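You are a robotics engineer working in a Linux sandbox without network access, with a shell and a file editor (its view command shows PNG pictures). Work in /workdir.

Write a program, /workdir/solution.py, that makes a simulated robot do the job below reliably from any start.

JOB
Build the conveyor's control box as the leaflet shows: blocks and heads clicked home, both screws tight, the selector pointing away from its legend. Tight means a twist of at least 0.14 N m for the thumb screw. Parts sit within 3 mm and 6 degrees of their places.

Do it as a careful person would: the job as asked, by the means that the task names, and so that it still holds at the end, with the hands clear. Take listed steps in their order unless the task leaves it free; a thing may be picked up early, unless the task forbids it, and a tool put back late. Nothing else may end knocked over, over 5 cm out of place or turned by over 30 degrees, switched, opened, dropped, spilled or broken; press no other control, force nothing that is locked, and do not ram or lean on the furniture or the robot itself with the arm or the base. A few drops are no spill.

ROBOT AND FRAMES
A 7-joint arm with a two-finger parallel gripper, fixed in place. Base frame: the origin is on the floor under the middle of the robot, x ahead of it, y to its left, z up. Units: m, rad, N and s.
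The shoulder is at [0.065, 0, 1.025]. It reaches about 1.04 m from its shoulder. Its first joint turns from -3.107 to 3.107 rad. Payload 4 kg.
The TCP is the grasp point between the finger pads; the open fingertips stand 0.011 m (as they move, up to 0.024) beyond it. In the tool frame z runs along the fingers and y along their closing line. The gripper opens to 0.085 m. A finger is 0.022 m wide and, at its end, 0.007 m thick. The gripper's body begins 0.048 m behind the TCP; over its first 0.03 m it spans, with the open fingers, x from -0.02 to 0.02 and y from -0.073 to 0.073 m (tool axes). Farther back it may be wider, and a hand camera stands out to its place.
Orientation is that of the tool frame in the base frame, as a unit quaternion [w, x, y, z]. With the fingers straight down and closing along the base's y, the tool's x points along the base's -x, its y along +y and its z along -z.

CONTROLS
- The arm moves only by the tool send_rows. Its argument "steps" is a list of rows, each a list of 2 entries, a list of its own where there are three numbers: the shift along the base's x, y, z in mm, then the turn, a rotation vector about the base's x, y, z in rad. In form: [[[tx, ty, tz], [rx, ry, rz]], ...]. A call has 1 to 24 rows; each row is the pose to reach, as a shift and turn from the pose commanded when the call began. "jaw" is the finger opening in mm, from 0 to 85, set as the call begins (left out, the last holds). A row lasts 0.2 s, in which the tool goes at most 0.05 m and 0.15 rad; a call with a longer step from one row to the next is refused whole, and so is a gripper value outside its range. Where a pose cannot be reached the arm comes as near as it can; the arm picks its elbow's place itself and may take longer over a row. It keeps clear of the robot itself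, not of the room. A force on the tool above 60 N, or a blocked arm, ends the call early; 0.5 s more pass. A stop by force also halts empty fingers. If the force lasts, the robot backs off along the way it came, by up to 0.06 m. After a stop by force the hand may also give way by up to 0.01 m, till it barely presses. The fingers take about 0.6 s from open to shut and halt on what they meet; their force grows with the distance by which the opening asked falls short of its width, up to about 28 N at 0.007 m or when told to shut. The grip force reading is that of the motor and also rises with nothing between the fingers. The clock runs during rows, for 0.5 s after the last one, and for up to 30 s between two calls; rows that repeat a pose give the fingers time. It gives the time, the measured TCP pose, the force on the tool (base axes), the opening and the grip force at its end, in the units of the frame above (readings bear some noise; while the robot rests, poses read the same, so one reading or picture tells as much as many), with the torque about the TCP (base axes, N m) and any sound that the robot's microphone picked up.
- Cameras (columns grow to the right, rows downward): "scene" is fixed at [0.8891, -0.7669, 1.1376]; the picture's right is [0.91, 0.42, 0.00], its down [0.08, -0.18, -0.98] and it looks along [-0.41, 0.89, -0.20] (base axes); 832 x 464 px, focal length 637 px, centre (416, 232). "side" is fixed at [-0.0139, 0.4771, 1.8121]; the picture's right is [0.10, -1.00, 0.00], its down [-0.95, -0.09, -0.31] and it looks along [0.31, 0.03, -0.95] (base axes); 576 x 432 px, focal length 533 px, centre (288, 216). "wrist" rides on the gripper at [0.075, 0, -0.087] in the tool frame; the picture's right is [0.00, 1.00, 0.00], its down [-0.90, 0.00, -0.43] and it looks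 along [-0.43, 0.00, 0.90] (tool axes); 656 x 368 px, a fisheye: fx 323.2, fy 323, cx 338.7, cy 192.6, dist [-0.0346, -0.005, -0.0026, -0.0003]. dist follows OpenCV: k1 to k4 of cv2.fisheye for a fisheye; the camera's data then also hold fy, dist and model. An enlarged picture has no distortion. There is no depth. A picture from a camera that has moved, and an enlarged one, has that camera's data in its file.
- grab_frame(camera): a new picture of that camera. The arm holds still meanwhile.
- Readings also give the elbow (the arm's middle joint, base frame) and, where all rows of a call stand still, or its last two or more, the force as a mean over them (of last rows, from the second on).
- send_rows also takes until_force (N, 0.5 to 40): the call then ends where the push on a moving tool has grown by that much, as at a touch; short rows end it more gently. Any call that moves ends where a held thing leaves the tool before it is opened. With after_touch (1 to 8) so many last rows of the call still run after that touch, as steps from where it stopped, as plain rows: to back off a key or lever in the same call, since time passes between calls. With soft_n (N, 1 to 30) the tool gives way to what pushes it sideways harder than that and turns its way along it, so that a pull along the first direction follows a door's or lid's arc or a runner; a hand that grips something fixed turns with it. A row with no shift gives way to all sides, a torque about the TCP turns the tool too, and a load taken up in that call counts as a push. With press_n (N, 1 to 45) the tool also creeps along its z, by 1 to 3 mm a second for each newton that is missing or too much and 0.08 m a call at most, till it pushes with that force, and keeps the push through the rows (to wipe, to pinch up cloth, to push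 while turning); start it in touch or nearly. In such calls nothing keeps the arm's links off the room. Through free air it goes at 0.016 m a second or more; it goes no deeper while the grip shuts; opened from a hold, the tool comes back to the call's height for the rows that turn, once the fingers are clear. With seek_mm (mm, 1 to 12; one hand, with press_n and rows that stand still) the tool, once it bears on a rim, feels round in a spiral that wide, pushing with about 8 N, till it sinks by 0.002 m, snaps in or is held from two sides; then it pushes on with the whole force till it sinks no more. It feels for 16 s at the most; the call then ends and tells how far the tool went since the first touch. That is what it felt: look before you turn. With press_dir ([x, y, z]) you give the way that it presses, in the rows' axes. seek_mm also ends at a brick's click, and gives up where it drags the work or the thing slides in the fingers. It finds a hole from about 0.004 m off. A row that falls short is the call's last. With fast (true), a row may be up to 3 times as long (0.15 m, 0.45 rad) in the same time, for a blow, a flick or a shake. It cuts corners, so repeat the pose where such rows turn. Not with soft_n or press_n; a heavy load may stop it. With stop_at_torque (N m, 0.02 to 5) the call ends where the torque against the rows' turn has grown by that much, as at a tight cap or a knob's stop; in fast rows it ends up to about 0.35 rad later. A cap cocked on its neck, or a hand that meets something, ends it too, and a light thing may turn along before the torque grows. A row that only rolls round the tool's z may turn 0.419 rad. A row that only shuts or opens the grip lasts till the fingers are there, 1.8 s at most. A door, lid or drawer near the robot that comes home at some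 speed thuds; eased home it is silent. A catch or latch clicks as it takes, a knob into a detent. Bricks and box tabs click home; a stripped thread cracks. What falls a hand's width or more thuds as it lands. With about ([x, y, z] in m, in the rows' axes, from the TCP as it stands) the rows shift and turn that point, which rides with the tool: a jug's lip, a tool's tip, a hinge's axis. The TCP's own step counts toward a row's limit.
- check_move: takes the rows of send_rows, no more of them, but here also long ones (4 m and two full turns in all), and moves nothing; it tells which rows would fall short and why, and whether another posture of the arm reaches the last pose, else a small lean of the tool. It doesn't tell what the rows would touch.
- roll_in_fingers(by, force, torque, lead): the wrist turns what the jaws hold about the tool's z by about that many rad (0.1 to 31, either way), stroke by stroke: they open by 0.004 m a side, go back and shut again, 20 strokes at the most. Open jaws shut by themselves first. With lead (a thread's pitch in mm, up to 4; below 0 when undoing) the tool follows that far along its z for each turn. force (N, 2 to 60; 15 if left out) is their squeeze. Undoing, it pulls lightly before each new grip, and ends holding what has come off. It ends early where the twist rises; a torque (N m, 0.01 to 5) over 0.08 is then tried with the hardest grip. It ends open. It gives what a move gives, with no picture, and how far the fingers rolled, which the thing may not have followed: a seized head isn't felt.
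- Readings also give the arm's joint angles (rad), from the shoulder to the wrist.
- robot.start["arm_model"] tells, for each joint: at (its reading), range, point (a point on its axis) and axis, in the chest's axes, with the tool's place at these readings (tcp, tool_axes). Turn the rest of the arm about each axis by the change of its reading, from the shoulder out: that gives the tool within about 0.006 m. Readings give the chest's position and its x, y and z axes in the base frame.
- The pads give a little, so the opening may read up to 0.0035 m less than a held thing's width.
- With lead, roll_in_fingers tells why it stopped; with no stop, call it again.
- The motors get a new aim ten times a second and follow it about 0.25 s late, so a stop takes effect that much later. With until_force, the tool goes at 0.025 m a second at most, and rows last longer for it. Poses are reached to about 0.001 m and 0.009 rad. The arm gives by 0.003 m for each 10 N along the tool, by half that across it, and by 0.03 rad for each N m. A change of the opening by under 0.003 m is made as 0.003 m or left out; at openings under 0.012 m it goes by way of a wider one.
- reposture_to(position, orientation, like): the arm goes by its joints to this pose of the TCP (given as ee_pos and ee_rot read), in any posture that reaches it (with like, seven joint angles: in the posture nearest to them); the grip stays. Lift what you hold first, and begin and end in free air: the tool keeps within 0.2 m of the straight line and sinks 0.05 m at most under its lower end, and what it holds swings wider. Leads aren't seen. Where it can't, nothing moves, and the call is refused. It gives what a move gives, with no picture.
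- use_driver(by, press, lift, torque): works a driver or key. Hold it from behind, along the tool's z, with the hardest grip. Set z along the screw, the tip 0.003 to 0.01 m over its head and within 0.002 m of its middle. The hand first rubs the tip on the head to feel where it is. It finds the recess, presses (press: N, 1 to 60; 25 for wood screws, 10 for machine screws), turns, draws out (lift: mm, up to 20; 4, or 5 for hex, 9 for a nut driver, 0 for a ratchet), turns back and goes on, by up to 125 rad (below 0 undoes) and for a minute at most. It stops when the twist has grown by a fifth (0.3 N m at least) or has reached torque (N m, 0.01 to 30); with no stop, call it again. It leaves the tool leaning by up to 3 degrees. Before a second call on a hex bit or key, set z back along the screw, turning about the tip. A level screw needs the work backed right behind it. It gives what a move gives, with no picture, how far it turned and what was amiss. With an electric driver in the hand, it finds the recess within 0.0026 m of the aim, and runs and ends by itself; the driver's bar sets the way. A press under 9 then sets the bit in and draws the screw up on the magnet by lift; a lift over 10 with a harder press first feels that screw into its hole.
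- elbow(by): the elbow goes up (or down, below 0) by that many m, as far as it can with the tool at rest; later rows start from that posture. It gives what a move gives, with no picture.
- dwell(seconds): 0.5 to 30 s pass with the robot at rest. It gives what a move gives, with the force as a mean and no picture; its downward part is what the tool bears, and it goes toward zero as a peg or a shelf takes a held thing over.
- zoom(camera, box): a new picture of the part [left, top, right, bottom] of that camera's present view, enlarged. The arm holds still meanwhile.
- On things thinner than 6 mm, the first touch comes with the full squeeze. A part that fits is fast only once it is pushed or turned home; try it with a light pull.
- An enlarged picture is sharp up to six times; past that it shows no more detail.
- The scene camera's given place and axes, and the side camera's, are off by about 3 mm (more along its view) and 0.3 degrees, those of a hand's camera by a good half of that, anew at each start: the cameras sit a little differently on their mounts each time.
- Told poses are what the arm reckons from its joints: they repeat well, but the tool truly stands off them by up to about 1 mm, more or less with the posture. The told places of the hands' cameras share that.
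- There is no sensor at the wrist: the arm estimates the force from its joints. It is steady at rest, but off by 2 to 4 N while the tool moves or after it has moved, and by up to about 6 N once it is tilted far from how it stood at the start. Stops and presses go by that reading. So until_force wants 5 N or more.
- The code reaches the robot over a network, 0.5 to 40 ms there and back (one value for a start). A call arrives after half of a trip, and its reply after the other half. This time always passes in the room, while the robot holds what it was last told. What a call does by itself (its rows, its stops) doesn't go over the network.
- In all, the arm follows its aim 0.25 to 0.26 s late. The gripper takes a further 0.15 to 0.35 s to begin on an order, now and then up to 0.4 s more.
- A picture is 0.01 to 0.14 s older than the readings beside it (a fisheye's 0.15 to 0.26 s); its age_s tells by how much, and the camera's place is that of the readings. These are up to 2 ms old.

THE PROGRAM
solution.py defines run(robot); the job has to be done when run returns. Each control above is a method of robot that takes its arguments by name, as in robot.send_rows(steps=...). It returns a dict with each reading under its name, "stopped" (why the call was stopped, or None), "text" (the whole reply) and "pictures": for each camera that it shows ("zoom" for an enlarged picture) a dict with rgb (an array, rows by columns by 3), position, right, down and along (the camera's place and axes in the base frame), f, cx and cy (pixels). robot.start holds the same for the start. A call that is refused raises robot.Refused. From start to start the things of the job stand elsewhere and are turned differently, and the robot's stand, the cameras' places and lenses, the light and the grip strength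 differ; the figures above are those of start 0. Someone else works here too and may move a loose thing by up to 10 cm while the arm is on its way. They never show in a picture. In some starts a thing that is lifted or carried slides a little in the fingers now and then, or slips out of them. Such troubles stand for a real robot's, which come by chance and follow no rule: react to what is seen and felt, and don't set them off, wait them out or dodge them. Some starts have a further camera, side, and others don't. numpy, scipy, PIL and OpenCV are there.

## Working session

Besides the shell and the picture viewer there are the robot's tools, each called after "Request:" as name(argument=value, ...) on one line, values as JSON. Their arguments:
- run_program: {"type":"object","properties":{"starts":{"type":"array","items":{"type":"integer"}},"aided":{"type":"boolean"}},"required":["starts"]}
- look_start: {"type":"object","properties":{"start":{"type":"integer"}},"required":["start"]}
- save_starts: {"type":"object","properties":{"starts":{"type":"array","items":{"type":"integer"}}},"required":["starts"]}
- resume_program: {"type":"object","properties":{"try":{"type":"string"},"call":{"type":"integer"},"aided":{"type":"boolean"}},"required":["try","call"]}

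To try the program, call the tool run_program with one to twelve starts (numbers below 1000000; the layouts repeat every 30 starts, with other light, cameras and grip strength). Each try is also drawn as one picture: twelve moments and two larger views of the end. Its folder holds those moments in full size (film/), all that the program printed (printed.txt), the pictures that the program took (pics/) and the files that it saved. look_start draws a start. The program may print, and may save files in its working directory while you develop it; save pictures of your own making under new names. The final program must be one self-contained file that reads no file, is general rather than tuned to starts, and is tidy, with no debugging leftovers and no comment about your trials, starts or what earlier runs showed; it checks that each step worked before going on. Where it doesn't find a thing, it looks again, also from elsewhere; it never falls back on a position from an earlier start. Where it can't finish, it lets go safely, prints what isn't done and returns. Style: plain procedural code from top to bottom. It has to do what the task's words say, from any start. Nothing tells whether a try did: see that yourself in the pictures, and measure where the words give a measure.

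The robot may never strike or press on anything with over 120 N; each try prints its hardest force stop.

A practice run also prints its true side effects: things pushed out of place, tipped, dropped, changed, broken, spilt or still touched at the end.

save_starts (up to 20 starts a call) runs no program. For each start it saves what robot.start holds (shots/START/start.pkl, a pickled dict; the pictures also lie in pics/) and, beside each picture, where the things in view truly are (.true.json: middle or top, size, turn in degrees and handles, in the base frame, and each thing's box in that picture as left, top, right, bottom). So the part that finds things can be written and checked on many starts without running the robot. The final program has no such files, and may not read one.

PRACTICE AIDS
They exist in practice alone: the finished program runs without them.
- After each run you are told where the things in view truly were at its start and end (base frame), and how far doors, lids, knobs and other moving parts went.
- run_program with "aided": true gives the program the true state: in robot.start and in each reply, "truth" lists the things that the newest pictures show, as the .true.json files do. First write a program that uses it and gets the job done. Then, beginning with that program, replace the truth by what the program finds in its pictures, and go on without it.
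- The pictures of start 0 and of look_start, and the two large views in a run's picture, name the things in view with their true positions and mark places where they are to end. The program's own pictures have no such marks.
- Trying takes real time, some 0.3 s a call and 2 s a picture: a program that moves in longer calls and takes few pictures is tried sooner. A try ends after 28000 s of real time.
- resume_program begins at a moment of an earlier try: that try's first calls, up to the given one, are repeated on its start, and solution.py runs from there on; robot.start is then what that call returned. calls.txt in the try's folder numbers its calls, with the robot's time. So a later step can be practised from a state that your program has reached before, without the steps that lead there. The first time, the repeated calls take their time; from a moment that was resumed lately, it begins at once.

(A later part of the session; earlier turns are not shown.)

```bash
cd /workdir; ls; ls src dev; wc -l src/*; diff -r src /tmp/src_020 && echo same
```

```text
dev
pics
runs
shots
solution.py
src
start0
dev:
E0.npy
build.py
cal1.py
dims.py
edit.py
fk.py
hooks.py
kept.py
layouts.py
lib0.py
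lying_test.py
mont.py
plan_test.py
rec.py
rec2.py
rect.py
t_base.py
t_geom.py
t_p1.py
t_p2.py
t_p3.py
t_p4.py
t_survey.py
tri.py

src:
00_head.py
10_models.py
20_camera.py
30_fit.py
35_find.py
40_arm.py
45_move.py
50_look.py
60_plan.py
70_work.py
80_run.py
   90 src/00_head.py
  249 src/10_models.py
   77 src/20_camera.py
  147 src/30_fit.py
  213 src/35_find.py
  202 src/40_arm.py
   95 src/45_move.py
  288 src/50_look.py
  206 src/60_plan.py
  353 src/70_work.py
  154 src/80_run.py
 2074 total
same
```

```bash
cd /workdir; cat src/00_head* src/10_models* src/20_camera* src/30_fit*
```

```text
"""Builds the conveyor's control box: blocks, cover, thumb screws, legend plates, heads.

The hand camera finds every thing by fitting a small solid model to its pictures. Each part is
picked, measured in the fingers, set on its place under force control and looked at again.
A pose is a 4 x 4 matrix in the base frame; units are m, rad and N, shapes are given in mm.
"""
from functools import lru_cache
from itertools import combinations, islice, product

import cv2
import numpy as np
from scipy.optimize import least_squares
from scipy.spatial import cKDTree
from scipy.spatial.transform import Rotation

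MM = 0.001
X, Y, Z = np.eye(3)
DOWN = np.diag([-1.0, 1.0, -1.0])
SHOULDER = np.array([0.06, 0.0, 1.025])
UPPER_ARM, FOREARM, HAND_LENGTH = 0.4208, 0.3143, 0.3095

# What the program knows: the robot, its last reading, the table, the things seen, what is held.
state = {}


# ---------------------------------------------------------------- poses

def pose(R=np.eye(3), p=(0, 0, 0)):
    T = np.eye(4)
    T[:3, :3], T[:3, 3] = R, p
    return T


def turn(vector):
    return cv2.Rodrigues(np.asarray(vector, float))[0]


def turn_of(R):
    return Rotation.from_matrix(R).as_rotvec()


def inverse(T):
    return pose(T[:3, :3].T, -T[:3, :3].T @ T[:3, 3])


def carry(T, points):
    return np.asarray(points, float) @ T[:3, :3].T + T[:3, 3]


def shifted(T, shift):
    return pose(T[:3, :3], T[:3, 3] + shift)


def turned_about(T, R, point):
    return pose(R @ T[:3, :3], R @ (T[:3, 3] - point) + point)


def length(v):
    return np.linalg.norm(v, axis=-1)


def unit(v):
    return v / np.maximum(length(v), 1e-12)[..., None]


def wrap(angle):
    return (angle + np.pi) % (2 * np.pi) - np.pi


def angle_between(a, b):
    return np.arctan2(length(np.cross(a, b)), a @ b)


def swing(a, b):
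    """The rotation vector of the shortest turn from direction a to direction b."""
    axis = np.cross(a, b)
    return (unit(axis) if length(axis) > 1e-9 else X) * angle_between(a, b)


def bearing(point):
    return np.arctan2(point[1] - SHOULDER[1], point[0] - SHOULDER[0])


def span_of(point):
    return length((point - SHOULDER)[..., :2])


def outward(point):
    return unit((point - SHOULDER) * (1, 1, 0))


# ---------------------------------------------------------------- shapes

# Colours of pixels and solids. KNOWN pixels belong to a thing found before, BLIND ones tell
# nothing; a METAL solid mirrors what is around it.
GREY, DARK, GREEN, RED, BLUE, YELLOW, WOOD, METAL, MAT, KNOWN, BLIND = range(11)
ARC = np.linspace(0, 2 * np.pi, 33)
CUBE = np.array([(x, y, z) for x in (-1, 1) for y in (-1, 1) for z in (-1, 1)], float)


def frame(x, y, z):
    """A level rectangle as a closed line."""
    return np.array([(x[i], y[j], z) for i, j in ((0, 0), (1, 0), (1, 1), (0, 1), (0, 0))]) * MM


def ring(radius, z, x=0.0, y=0.0):
    return np.stack([x + radius * np.cos(ARC), y + radius * np.sin(ARC), z + 0 * ARC], 1) * MM


def box(colour, x, y, z, sharp=True):
    """A solid box; the edges of a sharp one can be fitted to a picture."""
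    low, high = np.array([x, y, z], float).T * MM
    middle, half = (low + high) / 2, (high - low) / 2
    lines = [frame(x, y, z[0]), frame(x, y, z[1])]
    lines += [np.array([(a, b, z[0]), (a, b, z[1])]) * MM for a in x for b in y]
    return dict(colour=colour, middle=middle, half=half, round=False, sharp=sharp,
                corners=middle + CUBE * half, lines=lines if sharp else [])


def rod(colour, radius, z, x=0.0, y=0.0, sharp=True):
    """A solid upright cylinder."""
    lines = [ring(radius, z[0], x, y), ring(radius, z[1], x, y)]
    return dict(colour=colour, middle=np.array([x, y, (z[0] + z[1]) / 2]) * MM, round=True,
                half=np.array([radius, radius, (z[1] - z[0]) / 2]) * MM, sharp=sharp,
                corners=np.vstack([line[:-1:2] for line in lines]), lines=lines if sharp else [])


def around(half, middle=0.0):
    return middle - half, middle + half


def along_line(line, spacing):
    """Evenly spaced points of a line, and its direction at each."""
    steps = np.diff(line, axis=0)
    run = np.r_[0, np.cumsum(length(steps))]
    count = max(1, round(run[-1] / spacing))
    at = (np.arange(count) + 0.5) / count * run[-1]
    index = np.searchsorted(run, at) - 1
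    direction = unit(steps)[index]
    return line[index] + direction * (at - run[index])[:, None], direction


def ticks(half, step):
    count = max(1, round(2 * half / step))
    return ((np.arange(count) + 0.5) / count * 2 - 1) * half


def faces(solid, step):
    """Points spread over a solid's surface, and at each the normal times the area it stands for."""
    half, points, areas = solid['half'], [], []
    for axis in (2,) if solid['round'] else (0, 1, 2):
        for side in (-1, 1):
            grid = [[side * half[i]] if i == axis else ticks(half[i], step) for i in range(3)]
            face = np.stack(np.meshgrid(*grid), -1).reshape(-1, 3)
            area = 4 * half.prod() / half[axis]
            if solid['round']:
                face, area = face[length(face[:, :2]) < half[0]], area * np.pi / 4
            points.append(face)
            areas.append(np.tile(side * np.eye(3)[axis] * area / len(face), (len(face), 1)))
    if solid['round']:
        angle, z = (a.ravel() for a in np.meshgrid(ticks(np.pi, min(step / half[0], 0.8)),
                                                   ticks(half[2], step)))
        normal = np.stack([np.cos(angle), np.sin(angle), 0 * z], 1)
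        points.append(normal * half[0] + np.outer(z, Z))
        areas.append(normal * 4 * np.pi * half[0] * half[2] / len(z))
    return np.vstack(points) + solid['middle'], np.vstack(areas)


def distance(solids, points):
    """How far each point lies outside the solids (below zero: inside)."""
    result = np.full(len(points), np.inf)
    for solid in solids:
        local = points - solid['middle']
        beyond = np.abs(local) - solid['half']
        if solid['round']:
            beyond = np.stack([length(local[:, :2]) - solid['half'][0], beyond[:, 2]], 1)
        result = np.minimum(result, length(np.maximum(beyond, 0)) + np.minimum(beyond.max(1), 0))
    return result


def skin(solids, step):
    """The outer surface of some solids: points, their areas as normals, their colours."""
    parts = [faces(solid, step) for solid in solids]
    colours = np.concatenate([[s['colour']] * len(part[0]) for s, part in zip(solids, parts)])
    points, areas = (np.vstack(part) for part in zip(*parts))
    outer = distance(solids, points + unit(areas) * 0.5 * MM) > 0
    return points[outer], areas[outer], np.uint8(colours[outer])


def shape(colours, solids, marks=(), rests=(), turns=1, spacing=1.0, count=1, grips=()):
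    """A thing's model: the colours it is found by, its solids, painted marks, the ways it lies
    other than upright (rotation vectors in degrees), how often it repeats in a turn about its z
    (0: it is round), the spacing of its edge points, how many of it there are, and its grips
    (the point between the fingertips, the closing line and the width)."""
    lines = [line for solid in solids for line in solid['lines']] + list(marks)
    samples = [along_line(line, spacing * MM) for line in lines]
    corners = np.vstack([solid['corners'] for solid in solids])
    middle = (corners.min(0) + corners.max(0)) / 2
    points = np.vstack([s[0] for s in samples])
    return dict(colours=colours, solids=solids, corners=corners, middle=middle, turns=turns,
                radius=length(corners - middle).max(), spacing=spacing * MM, count=count,
                lines=lines, points=points, directions=np.vstack([s[1] for s in samples]),
                skin=skin(solids, 3 * spacing * MM),
                cloud=np.vstack([corners, points[::2], skin(solids, (2 * spacing + 1) * MM)[0]]),
                rests=[turn(np.radians(rest)) for rest in [(0, 0, 0)] + list(rests)],
                grips=[(np.array(at) * MM, line, width * MM) for at, line, width in grips])


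def round_grips(z, width):
    return [((0, 0, z), turn(Z * angle) @ X, width) for angle in np.arange(12) * np.pi / 12]


def block_shape(colour, plunger, count):
    solids = [box(colour, around(5.85), around(17.8), (0, 27.9))]
    solids += [rod(METAL, 3, (27.9, 28.5), y=y) for y in ((-12, 0, 12), (-12, 12))[plunger]]
    if plunger:
        solids.append(rod(GREY if colour == GREY else DARK, 3, (27.9, 32.7)))
    rests = [(0, 90, 0), (90, 0, 0)] + [(180, 0, 0)] * (not plunger)
    return shape([colour], solids, rests=rests, turns=2, count=count,
                 grips=[((0, 0, 17), Y, 35.8), ((0, 0, 17), X, 11.8)])


def plate_shape(colour):
    bars = [((-20, 20), (-29, -14.4)), ((-20, 20), (14.4, 18)),
            ((-20, -14.4), around(14.4)), ((14.4, 20), around(14.4))]
    marks = box(colour, around(19.9), (-28.9, 17.9), (0, 3.8))['lines']
    marks += [frame(around(14.4), around(14.4), z) for z in (0, 2.7)]
    return shape([colour], [box(colour, x, y, (0, 3.8), sharp=False) for x, y in bars], marks,
                 spacing=0.9, grips=[((0, -5.5, 5.5), Y, 47), ((0, -5.5, 5.5), X, 40)])


def head_shape(colours, top, marks, rests, turns=0, grip=(19.5, 32.9)):
    solids = [rod(DARK, 10.5, (0, 13)), rod(METAL, 16.4, (13, 22.4))] + top
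    return shape(colours, solids, marks, rests, turns, spacing=1.1, grips=round_grips(*grip))


POCKETS = [(-59, 'green block'), (-37, 'lamp block'), (-11, 'green block'), (11, 'green block'),
           (37, 'red block'), (59, 'red block'), (80, 'terminal block')]
POSTS = (-97, 97)
BOSSES = [(-48, 'green plate', 'button head'), (0, 'white plate', 'selector head'),
          (48, 'yellow plate', 'mushroom head')]
BLOCK_COLOURS = {'green block': GREEN, 'lamp block': GREY, 'red block': RED,
                 'terminal block': BLUE}

SHAPES = {
    'leaflet': shape([GREY], [box(GREY, around(210), (0, 300), (-4, 0))], spacing=6),
    'leaflet foot': shape([], [box(GREY, around(215), (0, 210), (0, 30))], spacing=6),
    'base': shape(
        [GREY],
        [box(GREY, around(140), around(42), (0, 7.8), sharp=False),
         box(GREY, around(110.2), around(30.2), (8, 10.8))]
        + [box(BLOCK_COLOURS[kind], around(5, x), around(16), (11, 12.4), sharp=False)
           for x, kind in POCKETS]
        + [box(GREY, around(104), y, (11, 20), sharp=False) for y in ((-26, -24), (24, 26))]
        + [box(GREY, around(5.9, x), around(5.9), (11, 62)) for x in POSTS],
        [frame(around(139), around(41.1), 8)]
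        + [frame(around(5, x), around(16), 12.4) for x, _ in POCKETS], spacing=2,
        grips=[((x, 0, 48), line, 11.8) for x in POSTS for line in (X, Y)]),
    'cover': shape(
        [GREY],
        [box(DARK, (110, 132), around(9), (16, 34), sharp=False),
         box(GREY, around(109.9), around(29.8), (0, 53.9))]
        + [box(GREY, around(14, x), around(14), (54, 58.2)) for x, _, _ in BOSSES]
        + [rod(METAL, 11, (58.2, 58.3), x, sharp=False) for x, _, _ in BOSSES],
        [ring(10.9, 58.3, x) for x, _, _ in BOSSES] + [ring(2.8, 53.9, x) for x in POSTS],
        spacing=2.5, grips=[((0, 0, 34), Y, 59.8)]),
    'green block': block_shape(GREEN, True, 3),
    'red block': block_shape(RED, True, 2),
    'lamp block': block_shape(GREY, True, 1),
    'terminal block': block_shape(BLUE, False, 1),
    'screw': shape([GREY], [rod(METAL, 2.47, (0, 12)), rod(METAL, 6, (12, 16)),
                            rod(METAL, 9.1, (16, 27.9))],
                   rests=[(0, 90, 0), (0, 180, 0)], turns=0, spacing=0.7, count=2,
                   grips=round_grips(22, 18.2)),
    'green plate': plate_shape(GREEN),
    'white plate': plate_shape(GREY),
    'yellow plate': plate_shape(YELLOW),
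    'button head': head_shape([GREEN, GREY], [rod(GREEN, 12.5, (22.4, 27))], [ring(15, 24)],
                              [(0, 80, 0), (0, 180, 0)]),
    'selector head': head_shape([GREY], [rod(DARK, 13.5, (22.4, 27.5)),
                                         box(DARK, around(4.4), around(15.7), (28, 41.4)),
                                         box(GREY, around(1.3), (2, 15.2), (41.9, 42))],
                                [ring(15, 24)], [(0, 115, 0), (0, -115, 0), (90, 0, 0), (-90, 0, 0)],
                                turns=1),
    'mushroom head': head_shape([RED], [rod(RED, 9, (22.4, 32), sharp=False),
                                        rod(RED, 19.05, (32, 39.7)),
                                        rod(RED, 13, (39.7, 45), sharp=False)], [],
                                [(0, 82, 0), (0, 180, 0)], grip=(35.5, 38.1)),
    'drilled rack': shape([WOOD], [box(WOOD, around(122), around(28), (0, 20))], turns=2, spacing=3),
    'slotted rack': shape(
        [WOOD], [box(WOOD, around(100), around(34), (0, 5))]
        + [box(WOOD, around(2, x), around(23), (5, 15)) for x in np.linspace(-82.5, 82.5, 6)],
        turns=2, spacing=3),
}
SHAPES['leaflet']['rests'] = [turn(X * np.pi / 3)]


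def add_to_base(kind, shift):
    """Makes a mounted part one with the base. The edges to fit are those of the base and its
    blocks at first, and the cover's once that is on."""
    base, part = SHAPES['base'], SHAPES[kind]
    solids = base['solids'] + [dict(s, middle=s['middle'] + shift, corners=s['corners'] + shift)
                               for s in part['solids']]
    lines, grips = base['lines'], base['grips']
    if kind.endswith('block'):
        lines = lines + [line + shift for line in part['lines']]
    if kind == 'cover':
        lines = [line + shift for line in part['lines']]
        grips = [(shift + at + X * x, line, width)
                 for at, line, width in part['grips'] for x in (-0.07, 0, 0.07)]
    whole = shape([GREY], [dict(s, lines=[], sharp=False) for s in solids], lines, spacing=2)
    SHAPES['base'] = dict(whole, grips=grips)


def tip_depth(opening):
    """How far the fingertips stand beyond the TCP at an opening."""
    return np.sqrt(0.05715 ** 2 - (opening / 2 - 0.0053) ** 2) - 0.0325


@lru_cache(64)
def hand_solids(opening):
    """The gripper at an opening, in the tool frame."""
    h, t = opening / 2 / MM, tip_depth(opening) / MM
    finger = [(around(11), (h, h + 7), (t - 37.5, t)),
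              (around(7.5), (h + 7, h + 14), (t - 40, t - 6.5)),
              (around(19.5), (max(h - 4, 4), h + 16), (t - 56, t - 38)),
              (around(14), (h + 16, h + 32), (t - 60, t - 42)),
              (around(19.5), (8, 62 + h / 4), (-100, t - 56))]
    solids = [box(DARK, x, side, z, sharp=False)
              for x, y, z in finger for side in (y, (-y[1], -y[0]))]
    return solids + [box(DARK, around(20), around(38), (-100, -48), sharp=False)]


HAND_REST = [rod(DARK, 40, (-160, -95)), rod(DARK, 47, (-360, -160)),
             box(DARK, (-57, -35), around(16), (-122, -80)),
             box(DARK, (40, 100), around(15), (-125, -82)),
             box(DARK, (30, 78), around(46), (-168, -138))]
REST_CORNERS = np.vstack([solid['corners'] for solid in HAND_REST])
HAND_CORNERS = np.vstack([solid['corners'] for solid in HAND_REST + hand_solids(0.06)])

# ---------------------------------------------------------------- pictures

def view_of(picture):
    """A picture with its camera's pose (x right, y down, z along) and lens."""
    axes = np.array([picture[name] for name in ('right', 'down', 'along')], float).T
    u, _, v = np.linalg.svd(axes)
    told = pose(u @ v, picture['position'])
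    return dict(rgb=picture['rgb'], told=told, camera=told,
                focal=np.array([picture['f'], picture.get('fy', picture['f'])]),
                centre=np.array([picture['cx'], picture['cy']]) - 0.5,
                dist=picture['dist'] if picture.get('model') == 'fisheye' else None)


def bent(view, angle):
    return angle * (1 + sum(k * angle ** (2 * i + 2) for i, k in enumerate(view['dist'])))


def project(view, points):
    local = (points - view['camera'][:3, 3]) @ view['camera'][:3, :3]
    across, depth = local[..., :2], local[..., 2:]
    if view['dist'] is None:
        return across / np.maximum(depth, 1e-3) * view['focal'] + view['centre']
    angle = np.arctan2(length(across)[..., None], depth)
    return unit(across) * bent(view, np.minimum(angle, 1.6)) * view['focal'] + view['centre']


def ray(view, pixel):
    across = (np.asarray(pixel, float) - view['centre']) / view['focal']
    if view['dist'] is None:
        return view['camera'][:3, :3] @ unit(np.r_[across, 1])
    angle = length(across)
    for _ in range(6):
        angle += length(across) - bent(view, angle)
    return view['camera'][:3, :3] @ np.r_[unit(across) * np.sin(angle), np.cos(angle)]


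def at_height(view, pixel, z):
    eye, direction = view['camera'][:3, 3], ray(view, pixel)
    return eye + direction * (z - eye[2]) / min(direction[2], -0.05)


def in_picture(view, pixels, margin=0):
    size = np.array(view['rgb'].shape[1::-1])
    return ((pixels >= margin) & (pixels <= size - 1 - margin)).all(-1)


def sample(image, pixels, how=cv2.INTER_LINEAR, outside=0):
    maps = pixels.astype(np.float32)
    return cv2.remap(image, maps[..., 0], maps[..., 1], how, borderValue=outside)


def teal(rgb):
    """Where a picture shows the table's mat, under any colour cast."""
    hue, saturation, value = cv2.split(cv2.cvtColor(cv2.blur(rgb, (3, 3)), cv2.COLOR_RGB2HSV))
    return (hue > 73) & (hue < 100) & (saturation > 50) & (saturation < 150) & (value > 35)


def find_table(views):
    """The mat's rectangle: a pose with x away from the robot and y along it, and half its size."""
    cell = 0.01
    ticks = np.arange(-1.5, 1.5, cell)
    grid = np.stack(np.meshgrid(ticks, ticks, [state['z']]), -1)[:, :, 0]
    mat = np.zeros(grid.shape[:2], np.uint8)
    for view in views:
        mat |= sample(teal(view['rgb']).astype(np.uint8), project(view, grid), cv2.INTER_NEAREST)
    mat = cv2.morphologyEx(mat, cv2.MORPH_OPEN, np.ones((3, 3), np.uint8))
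    outlines = cv2.findContours(mat, cv2.RETR_EXTERNAL, cv2.CHAIN_APPROX_SIMPLE)[0]
    if not outlines:
        return None
    middle, size, degrees = cv2.minAreaRect(max(outlines, key=cv2.contourArea))
    middle = np.r_[np.array(middle) * cell + ticks[0], state['z']]
    R = turn(Z * np.radians(degrees + (90 if size[0] > size[1] else 0)))
    if R[:, 0] @ (middle - SHOULDER) < 0:
        R = turn(Z * np.pi) @ R
    return pose(R, middle), np.sort(size) * cell / 2


# ---------------------------------------------------------------- fitting a shape's edges

def hidden(solids, T, eye, points, swell):
    """Which points lie behind the solids (swollen by so much) as seen from the eye."""
    back = inverse(T)
    start = carry(back, points)
    way = carry(back, eye) - start
    way[np.abs(way) < 1e-9] = 1e-9
    result = np.zeros(len(points), bool)
    for solid in solids:
        half, origin = solid['half'] + swell, start - solid['middle']
        if half.min() <= 0:
            continue
        one, two = (-half - origin) / way, (half - origin) / way
        enter, leave = np.minimum(one, two).max(1), np.maximum(one, two).min(1)
        if solid['round']:
            a, b = (way[:, :2] ** 2).sum(1), (way[:, :2] * origin[:, :2]).sum(1)
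            root = b ** 2 - a * ((origin[:, :2] ** 2).sum(1) - half[0] ** 2)
            width = np.sqrt(np.maximum(root, 0))
            enter, leave = np.maximum(enter, (-b - width) / a), np.minimum(leave, (-b + width) / a)
        result |= (enter < leave) & (leave > 0) & (enter < 1)
    return result


def visible_edges(kind, T, view, others):
    """Points on the shape's edges and outlines that the view shows, with the edges' directions."""
    model, eye = SHAPES[kind], view['camera'][:3, 3]
    points, directions = [model['points']], [model['directions']]
    for solid in model['solids']:
        to_eye = (carry(inverse(T), eye) - solid['middle']) * (1, 1, 0)
        if solid['round'] and solid['sharp'] and length(to_eye) > 1.5 * solid['half'][0]:
            for side in (-1, 1):
                angle = side * np.arccos(solid['half'][0] / length(to_eye))
                spot = solid['middle'] + turn(Z * angle) @ unit(to_eye) * solid['half'][0]
                line = along_line(spot + np.outer((-1, 1), Z) * solid['half'][2], model['spacing'])
                points.append(line[0])
                directions.append(line[1])
    points, directions = carry(T, np.vstack(points)), np.vstack(directions) @ T[:3, :3].T
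    keep = in_picture(view, project(view, points), 4)
    keep &= length(np.cross(directions, unit(points - eye))) > 0.25
    points, directions = points[keep], directions[keep]
    keep = ~hidden(model['solids'], T, eye, points, -0.15 * MM)
    for solids, place in [(hand_solids(view['gap']), view['tool'])] + list(others):
        keep &= ~hidden(solids, place, eye, points, 0.1 * MM)
    return points[keep], directions[keep]


def edge_offsets(view, points, directions, reach):
    """For edge points: the way across the edge, how far that way the picture's edge lies, how
    strong it is (0 to 1) and the size of a pixel there."""
    if 'smooth' not in view:
        level = cv2.GaussianBlur(np.sqrt(view['rgb'] * np.float32(255)), (0, 0), 1.0)
        grey = level.mean(2, keepdims=True)
        view['smooth'] = grey + 2.5 * (level - grey)
    across = unit(np.cross(directions, points - view['camera'][:3, 3]))
    pixels = project(view, points)
    step = project(view, points + across * MM) - pixels
    pixel = MM / length(step)
    slide = unit(project(view, points + directions * MM) - pixels)
    spread = np.maximum(reach / pixel, 1.2)[:, None]
    count = int(min(2.5 * spread.max(), 80)) + 2
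    offsets = np.arange(-count, count + 1.0)
    line = pixels[:, None] + unit(step)[:, None] * offsets[:, None]
    profile = sum(sample(view['smooth'], line + k * slide[:, None]) for k in (-1.5, 0, 1.5)) / 3
    slope = length(profile[:, 2:] - profile[:, :-2]) / 2
    slope *= in_picture(view, line, 4)[:, 1:-1]
    before, here, after = slope[:, :-2], slope[:, 1:-1], slope[:, 2:]
    strength = here ** 2 / (here ** 2 + 3.5 ** 2) * (here >= before) * (here > after)
    liking = strength * here ** 0.5 * np.exp(-0.5 * (offsets[2:-2] / spread) ** 2)
    rows, best = np.arange(len(points)), liking.argmax(1)
    a, b, c = before[rows, best], here[rows, best], after[rows, best]
    found = offsets[2:-2][best] + np.clip(0.5 * (c - a) / np.maximum(2 * b - a - c, 1e-6), -1, 1)
    return across, found * pixel, strength[rows, best], pixel


def edge_equations(kind, T, view, reach, others):
    """Edge points, their across directions, offsets and weights, and the share of each that fits."""
    points, directions = visible_edges(kind, T, view, others)
    if len(points) == 0:
        return points, points, np.zeros(0), np.zeros(0), np.zeros(0)
    across, offset, strength, pixel = edge_offsets(view, points, directions, reach)
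    scale = np.maximum(reach, 1.2 * pixel)
    weight = strength / (1 + (offset / scale) ** 2) ** 2 / (scale + MM) ** 2
    fits = strength * np.exp(-0.5 * (offset / np.maximum(0.3 * MM, 0.8 * pixel)) ** 2)
    return points, across, offset, weight, fits


def nudged(T, twist, point):
    return shifted(turned_about(T, turn(twist[3:]), point), twist[:3])


FREE = np.array([0.03, 0.03, 0.03, 1, 1, 1])
LYING = np.array([0.03, 0.03, 0.0002, 0.002, 0.002, 1])


def fit(kind, T, views, give=FREE, reach=2 * MM, others=(), axes=np.eye(3)):
    """Moves a pose till the shape's edges lie on the pictures' edges. give is how far it may go
    along and about the axes. Returns the pose and the share of the edges that was found."""
    model, start = SHAPES[kind], T
    basis = np.kron(np.eye(2), axes)
    stiffness = basis @ np.diag(1 / give ** 2) @ basis.T
    fits = np.zeros(0)
    for scale in np.r_[np.geomspace(reach, 0.3 * MM, 8), 0.3 * MM, 0.3 * MM]:
        middle = carry(T, model['middle'])
        gone = np.r_[middle - carry(start, model['middle']), turn_of(T[:3, :3] @ start[:3, :3].T)]
        parts = [edge_equations(kind, T, view, scale, others) for view in views]
        points, across, offset, weight, fits = (np.concatenate(part) for part in zip(*parts))
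        if len(points) < 15:
            return start, 0.0
        rows = np.hstack([across, np.cross(points - middle, across)])
        normal = rows.T @ (rows * weight[:, None]) + stiffness
        twist = np.linalg.solve(normal, rows.T @ (weight * offset) - stiffness @ gone)
        if model['turns'] == 0:
            twist[3:] -= T[:3, 2] * (twist[3:] @ T[:3, 2])
        T = nudged(T, twist, middle)
    return T, float(fits.mean())


def best_fit(fits):
    return max(fits, key=lambda result: result[1])


def fit_mount(base, views, shifts, reach):
    """The base's pose and the camera's error on its mount, from views of it from several sides."""
    marks, sights = SHAPES['base']['points'][::25], []
    for view in views:
        fits = [fit('base', base @ pose(p=(x * MM, y * MM, 0)), [view],
                    FREE * (1, 1, 0.1, 0.01, 0.01, 1), reach) for x, y in product(shifts, shifts)]
        points = carry(best_fit(fits)[0], marks)
        shown = in_picture(view, project(view, points))
        sights.append((view['told'], marks[shown], carry(inverse(view['camera']), points[shown])))

    def poses(x):
        return (nudged(base, np.r_[x[:3], 0, 0, x[3]], base[:3, 3]),
                pose(turn(np.r_[x[7:], 0]), x[4:7]))

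    def misses(x):
        T, error = poses(x)
        rays = [np.cross(unit(seen), carry(inverse(told @ error) @ T, points)).ravel()
                for told, points, seen in sights]
        return np.concatenate(rays + [0.5 * x[4:7], 0.3 * x[7:]]) / MM
    base, error = poses(least_squares(misses, np.zeros(9), loss='soft_l1', f_scale=0.5).x)
    for view in views:
        view['camera'] = view['told'] @ error
    return base, error
```

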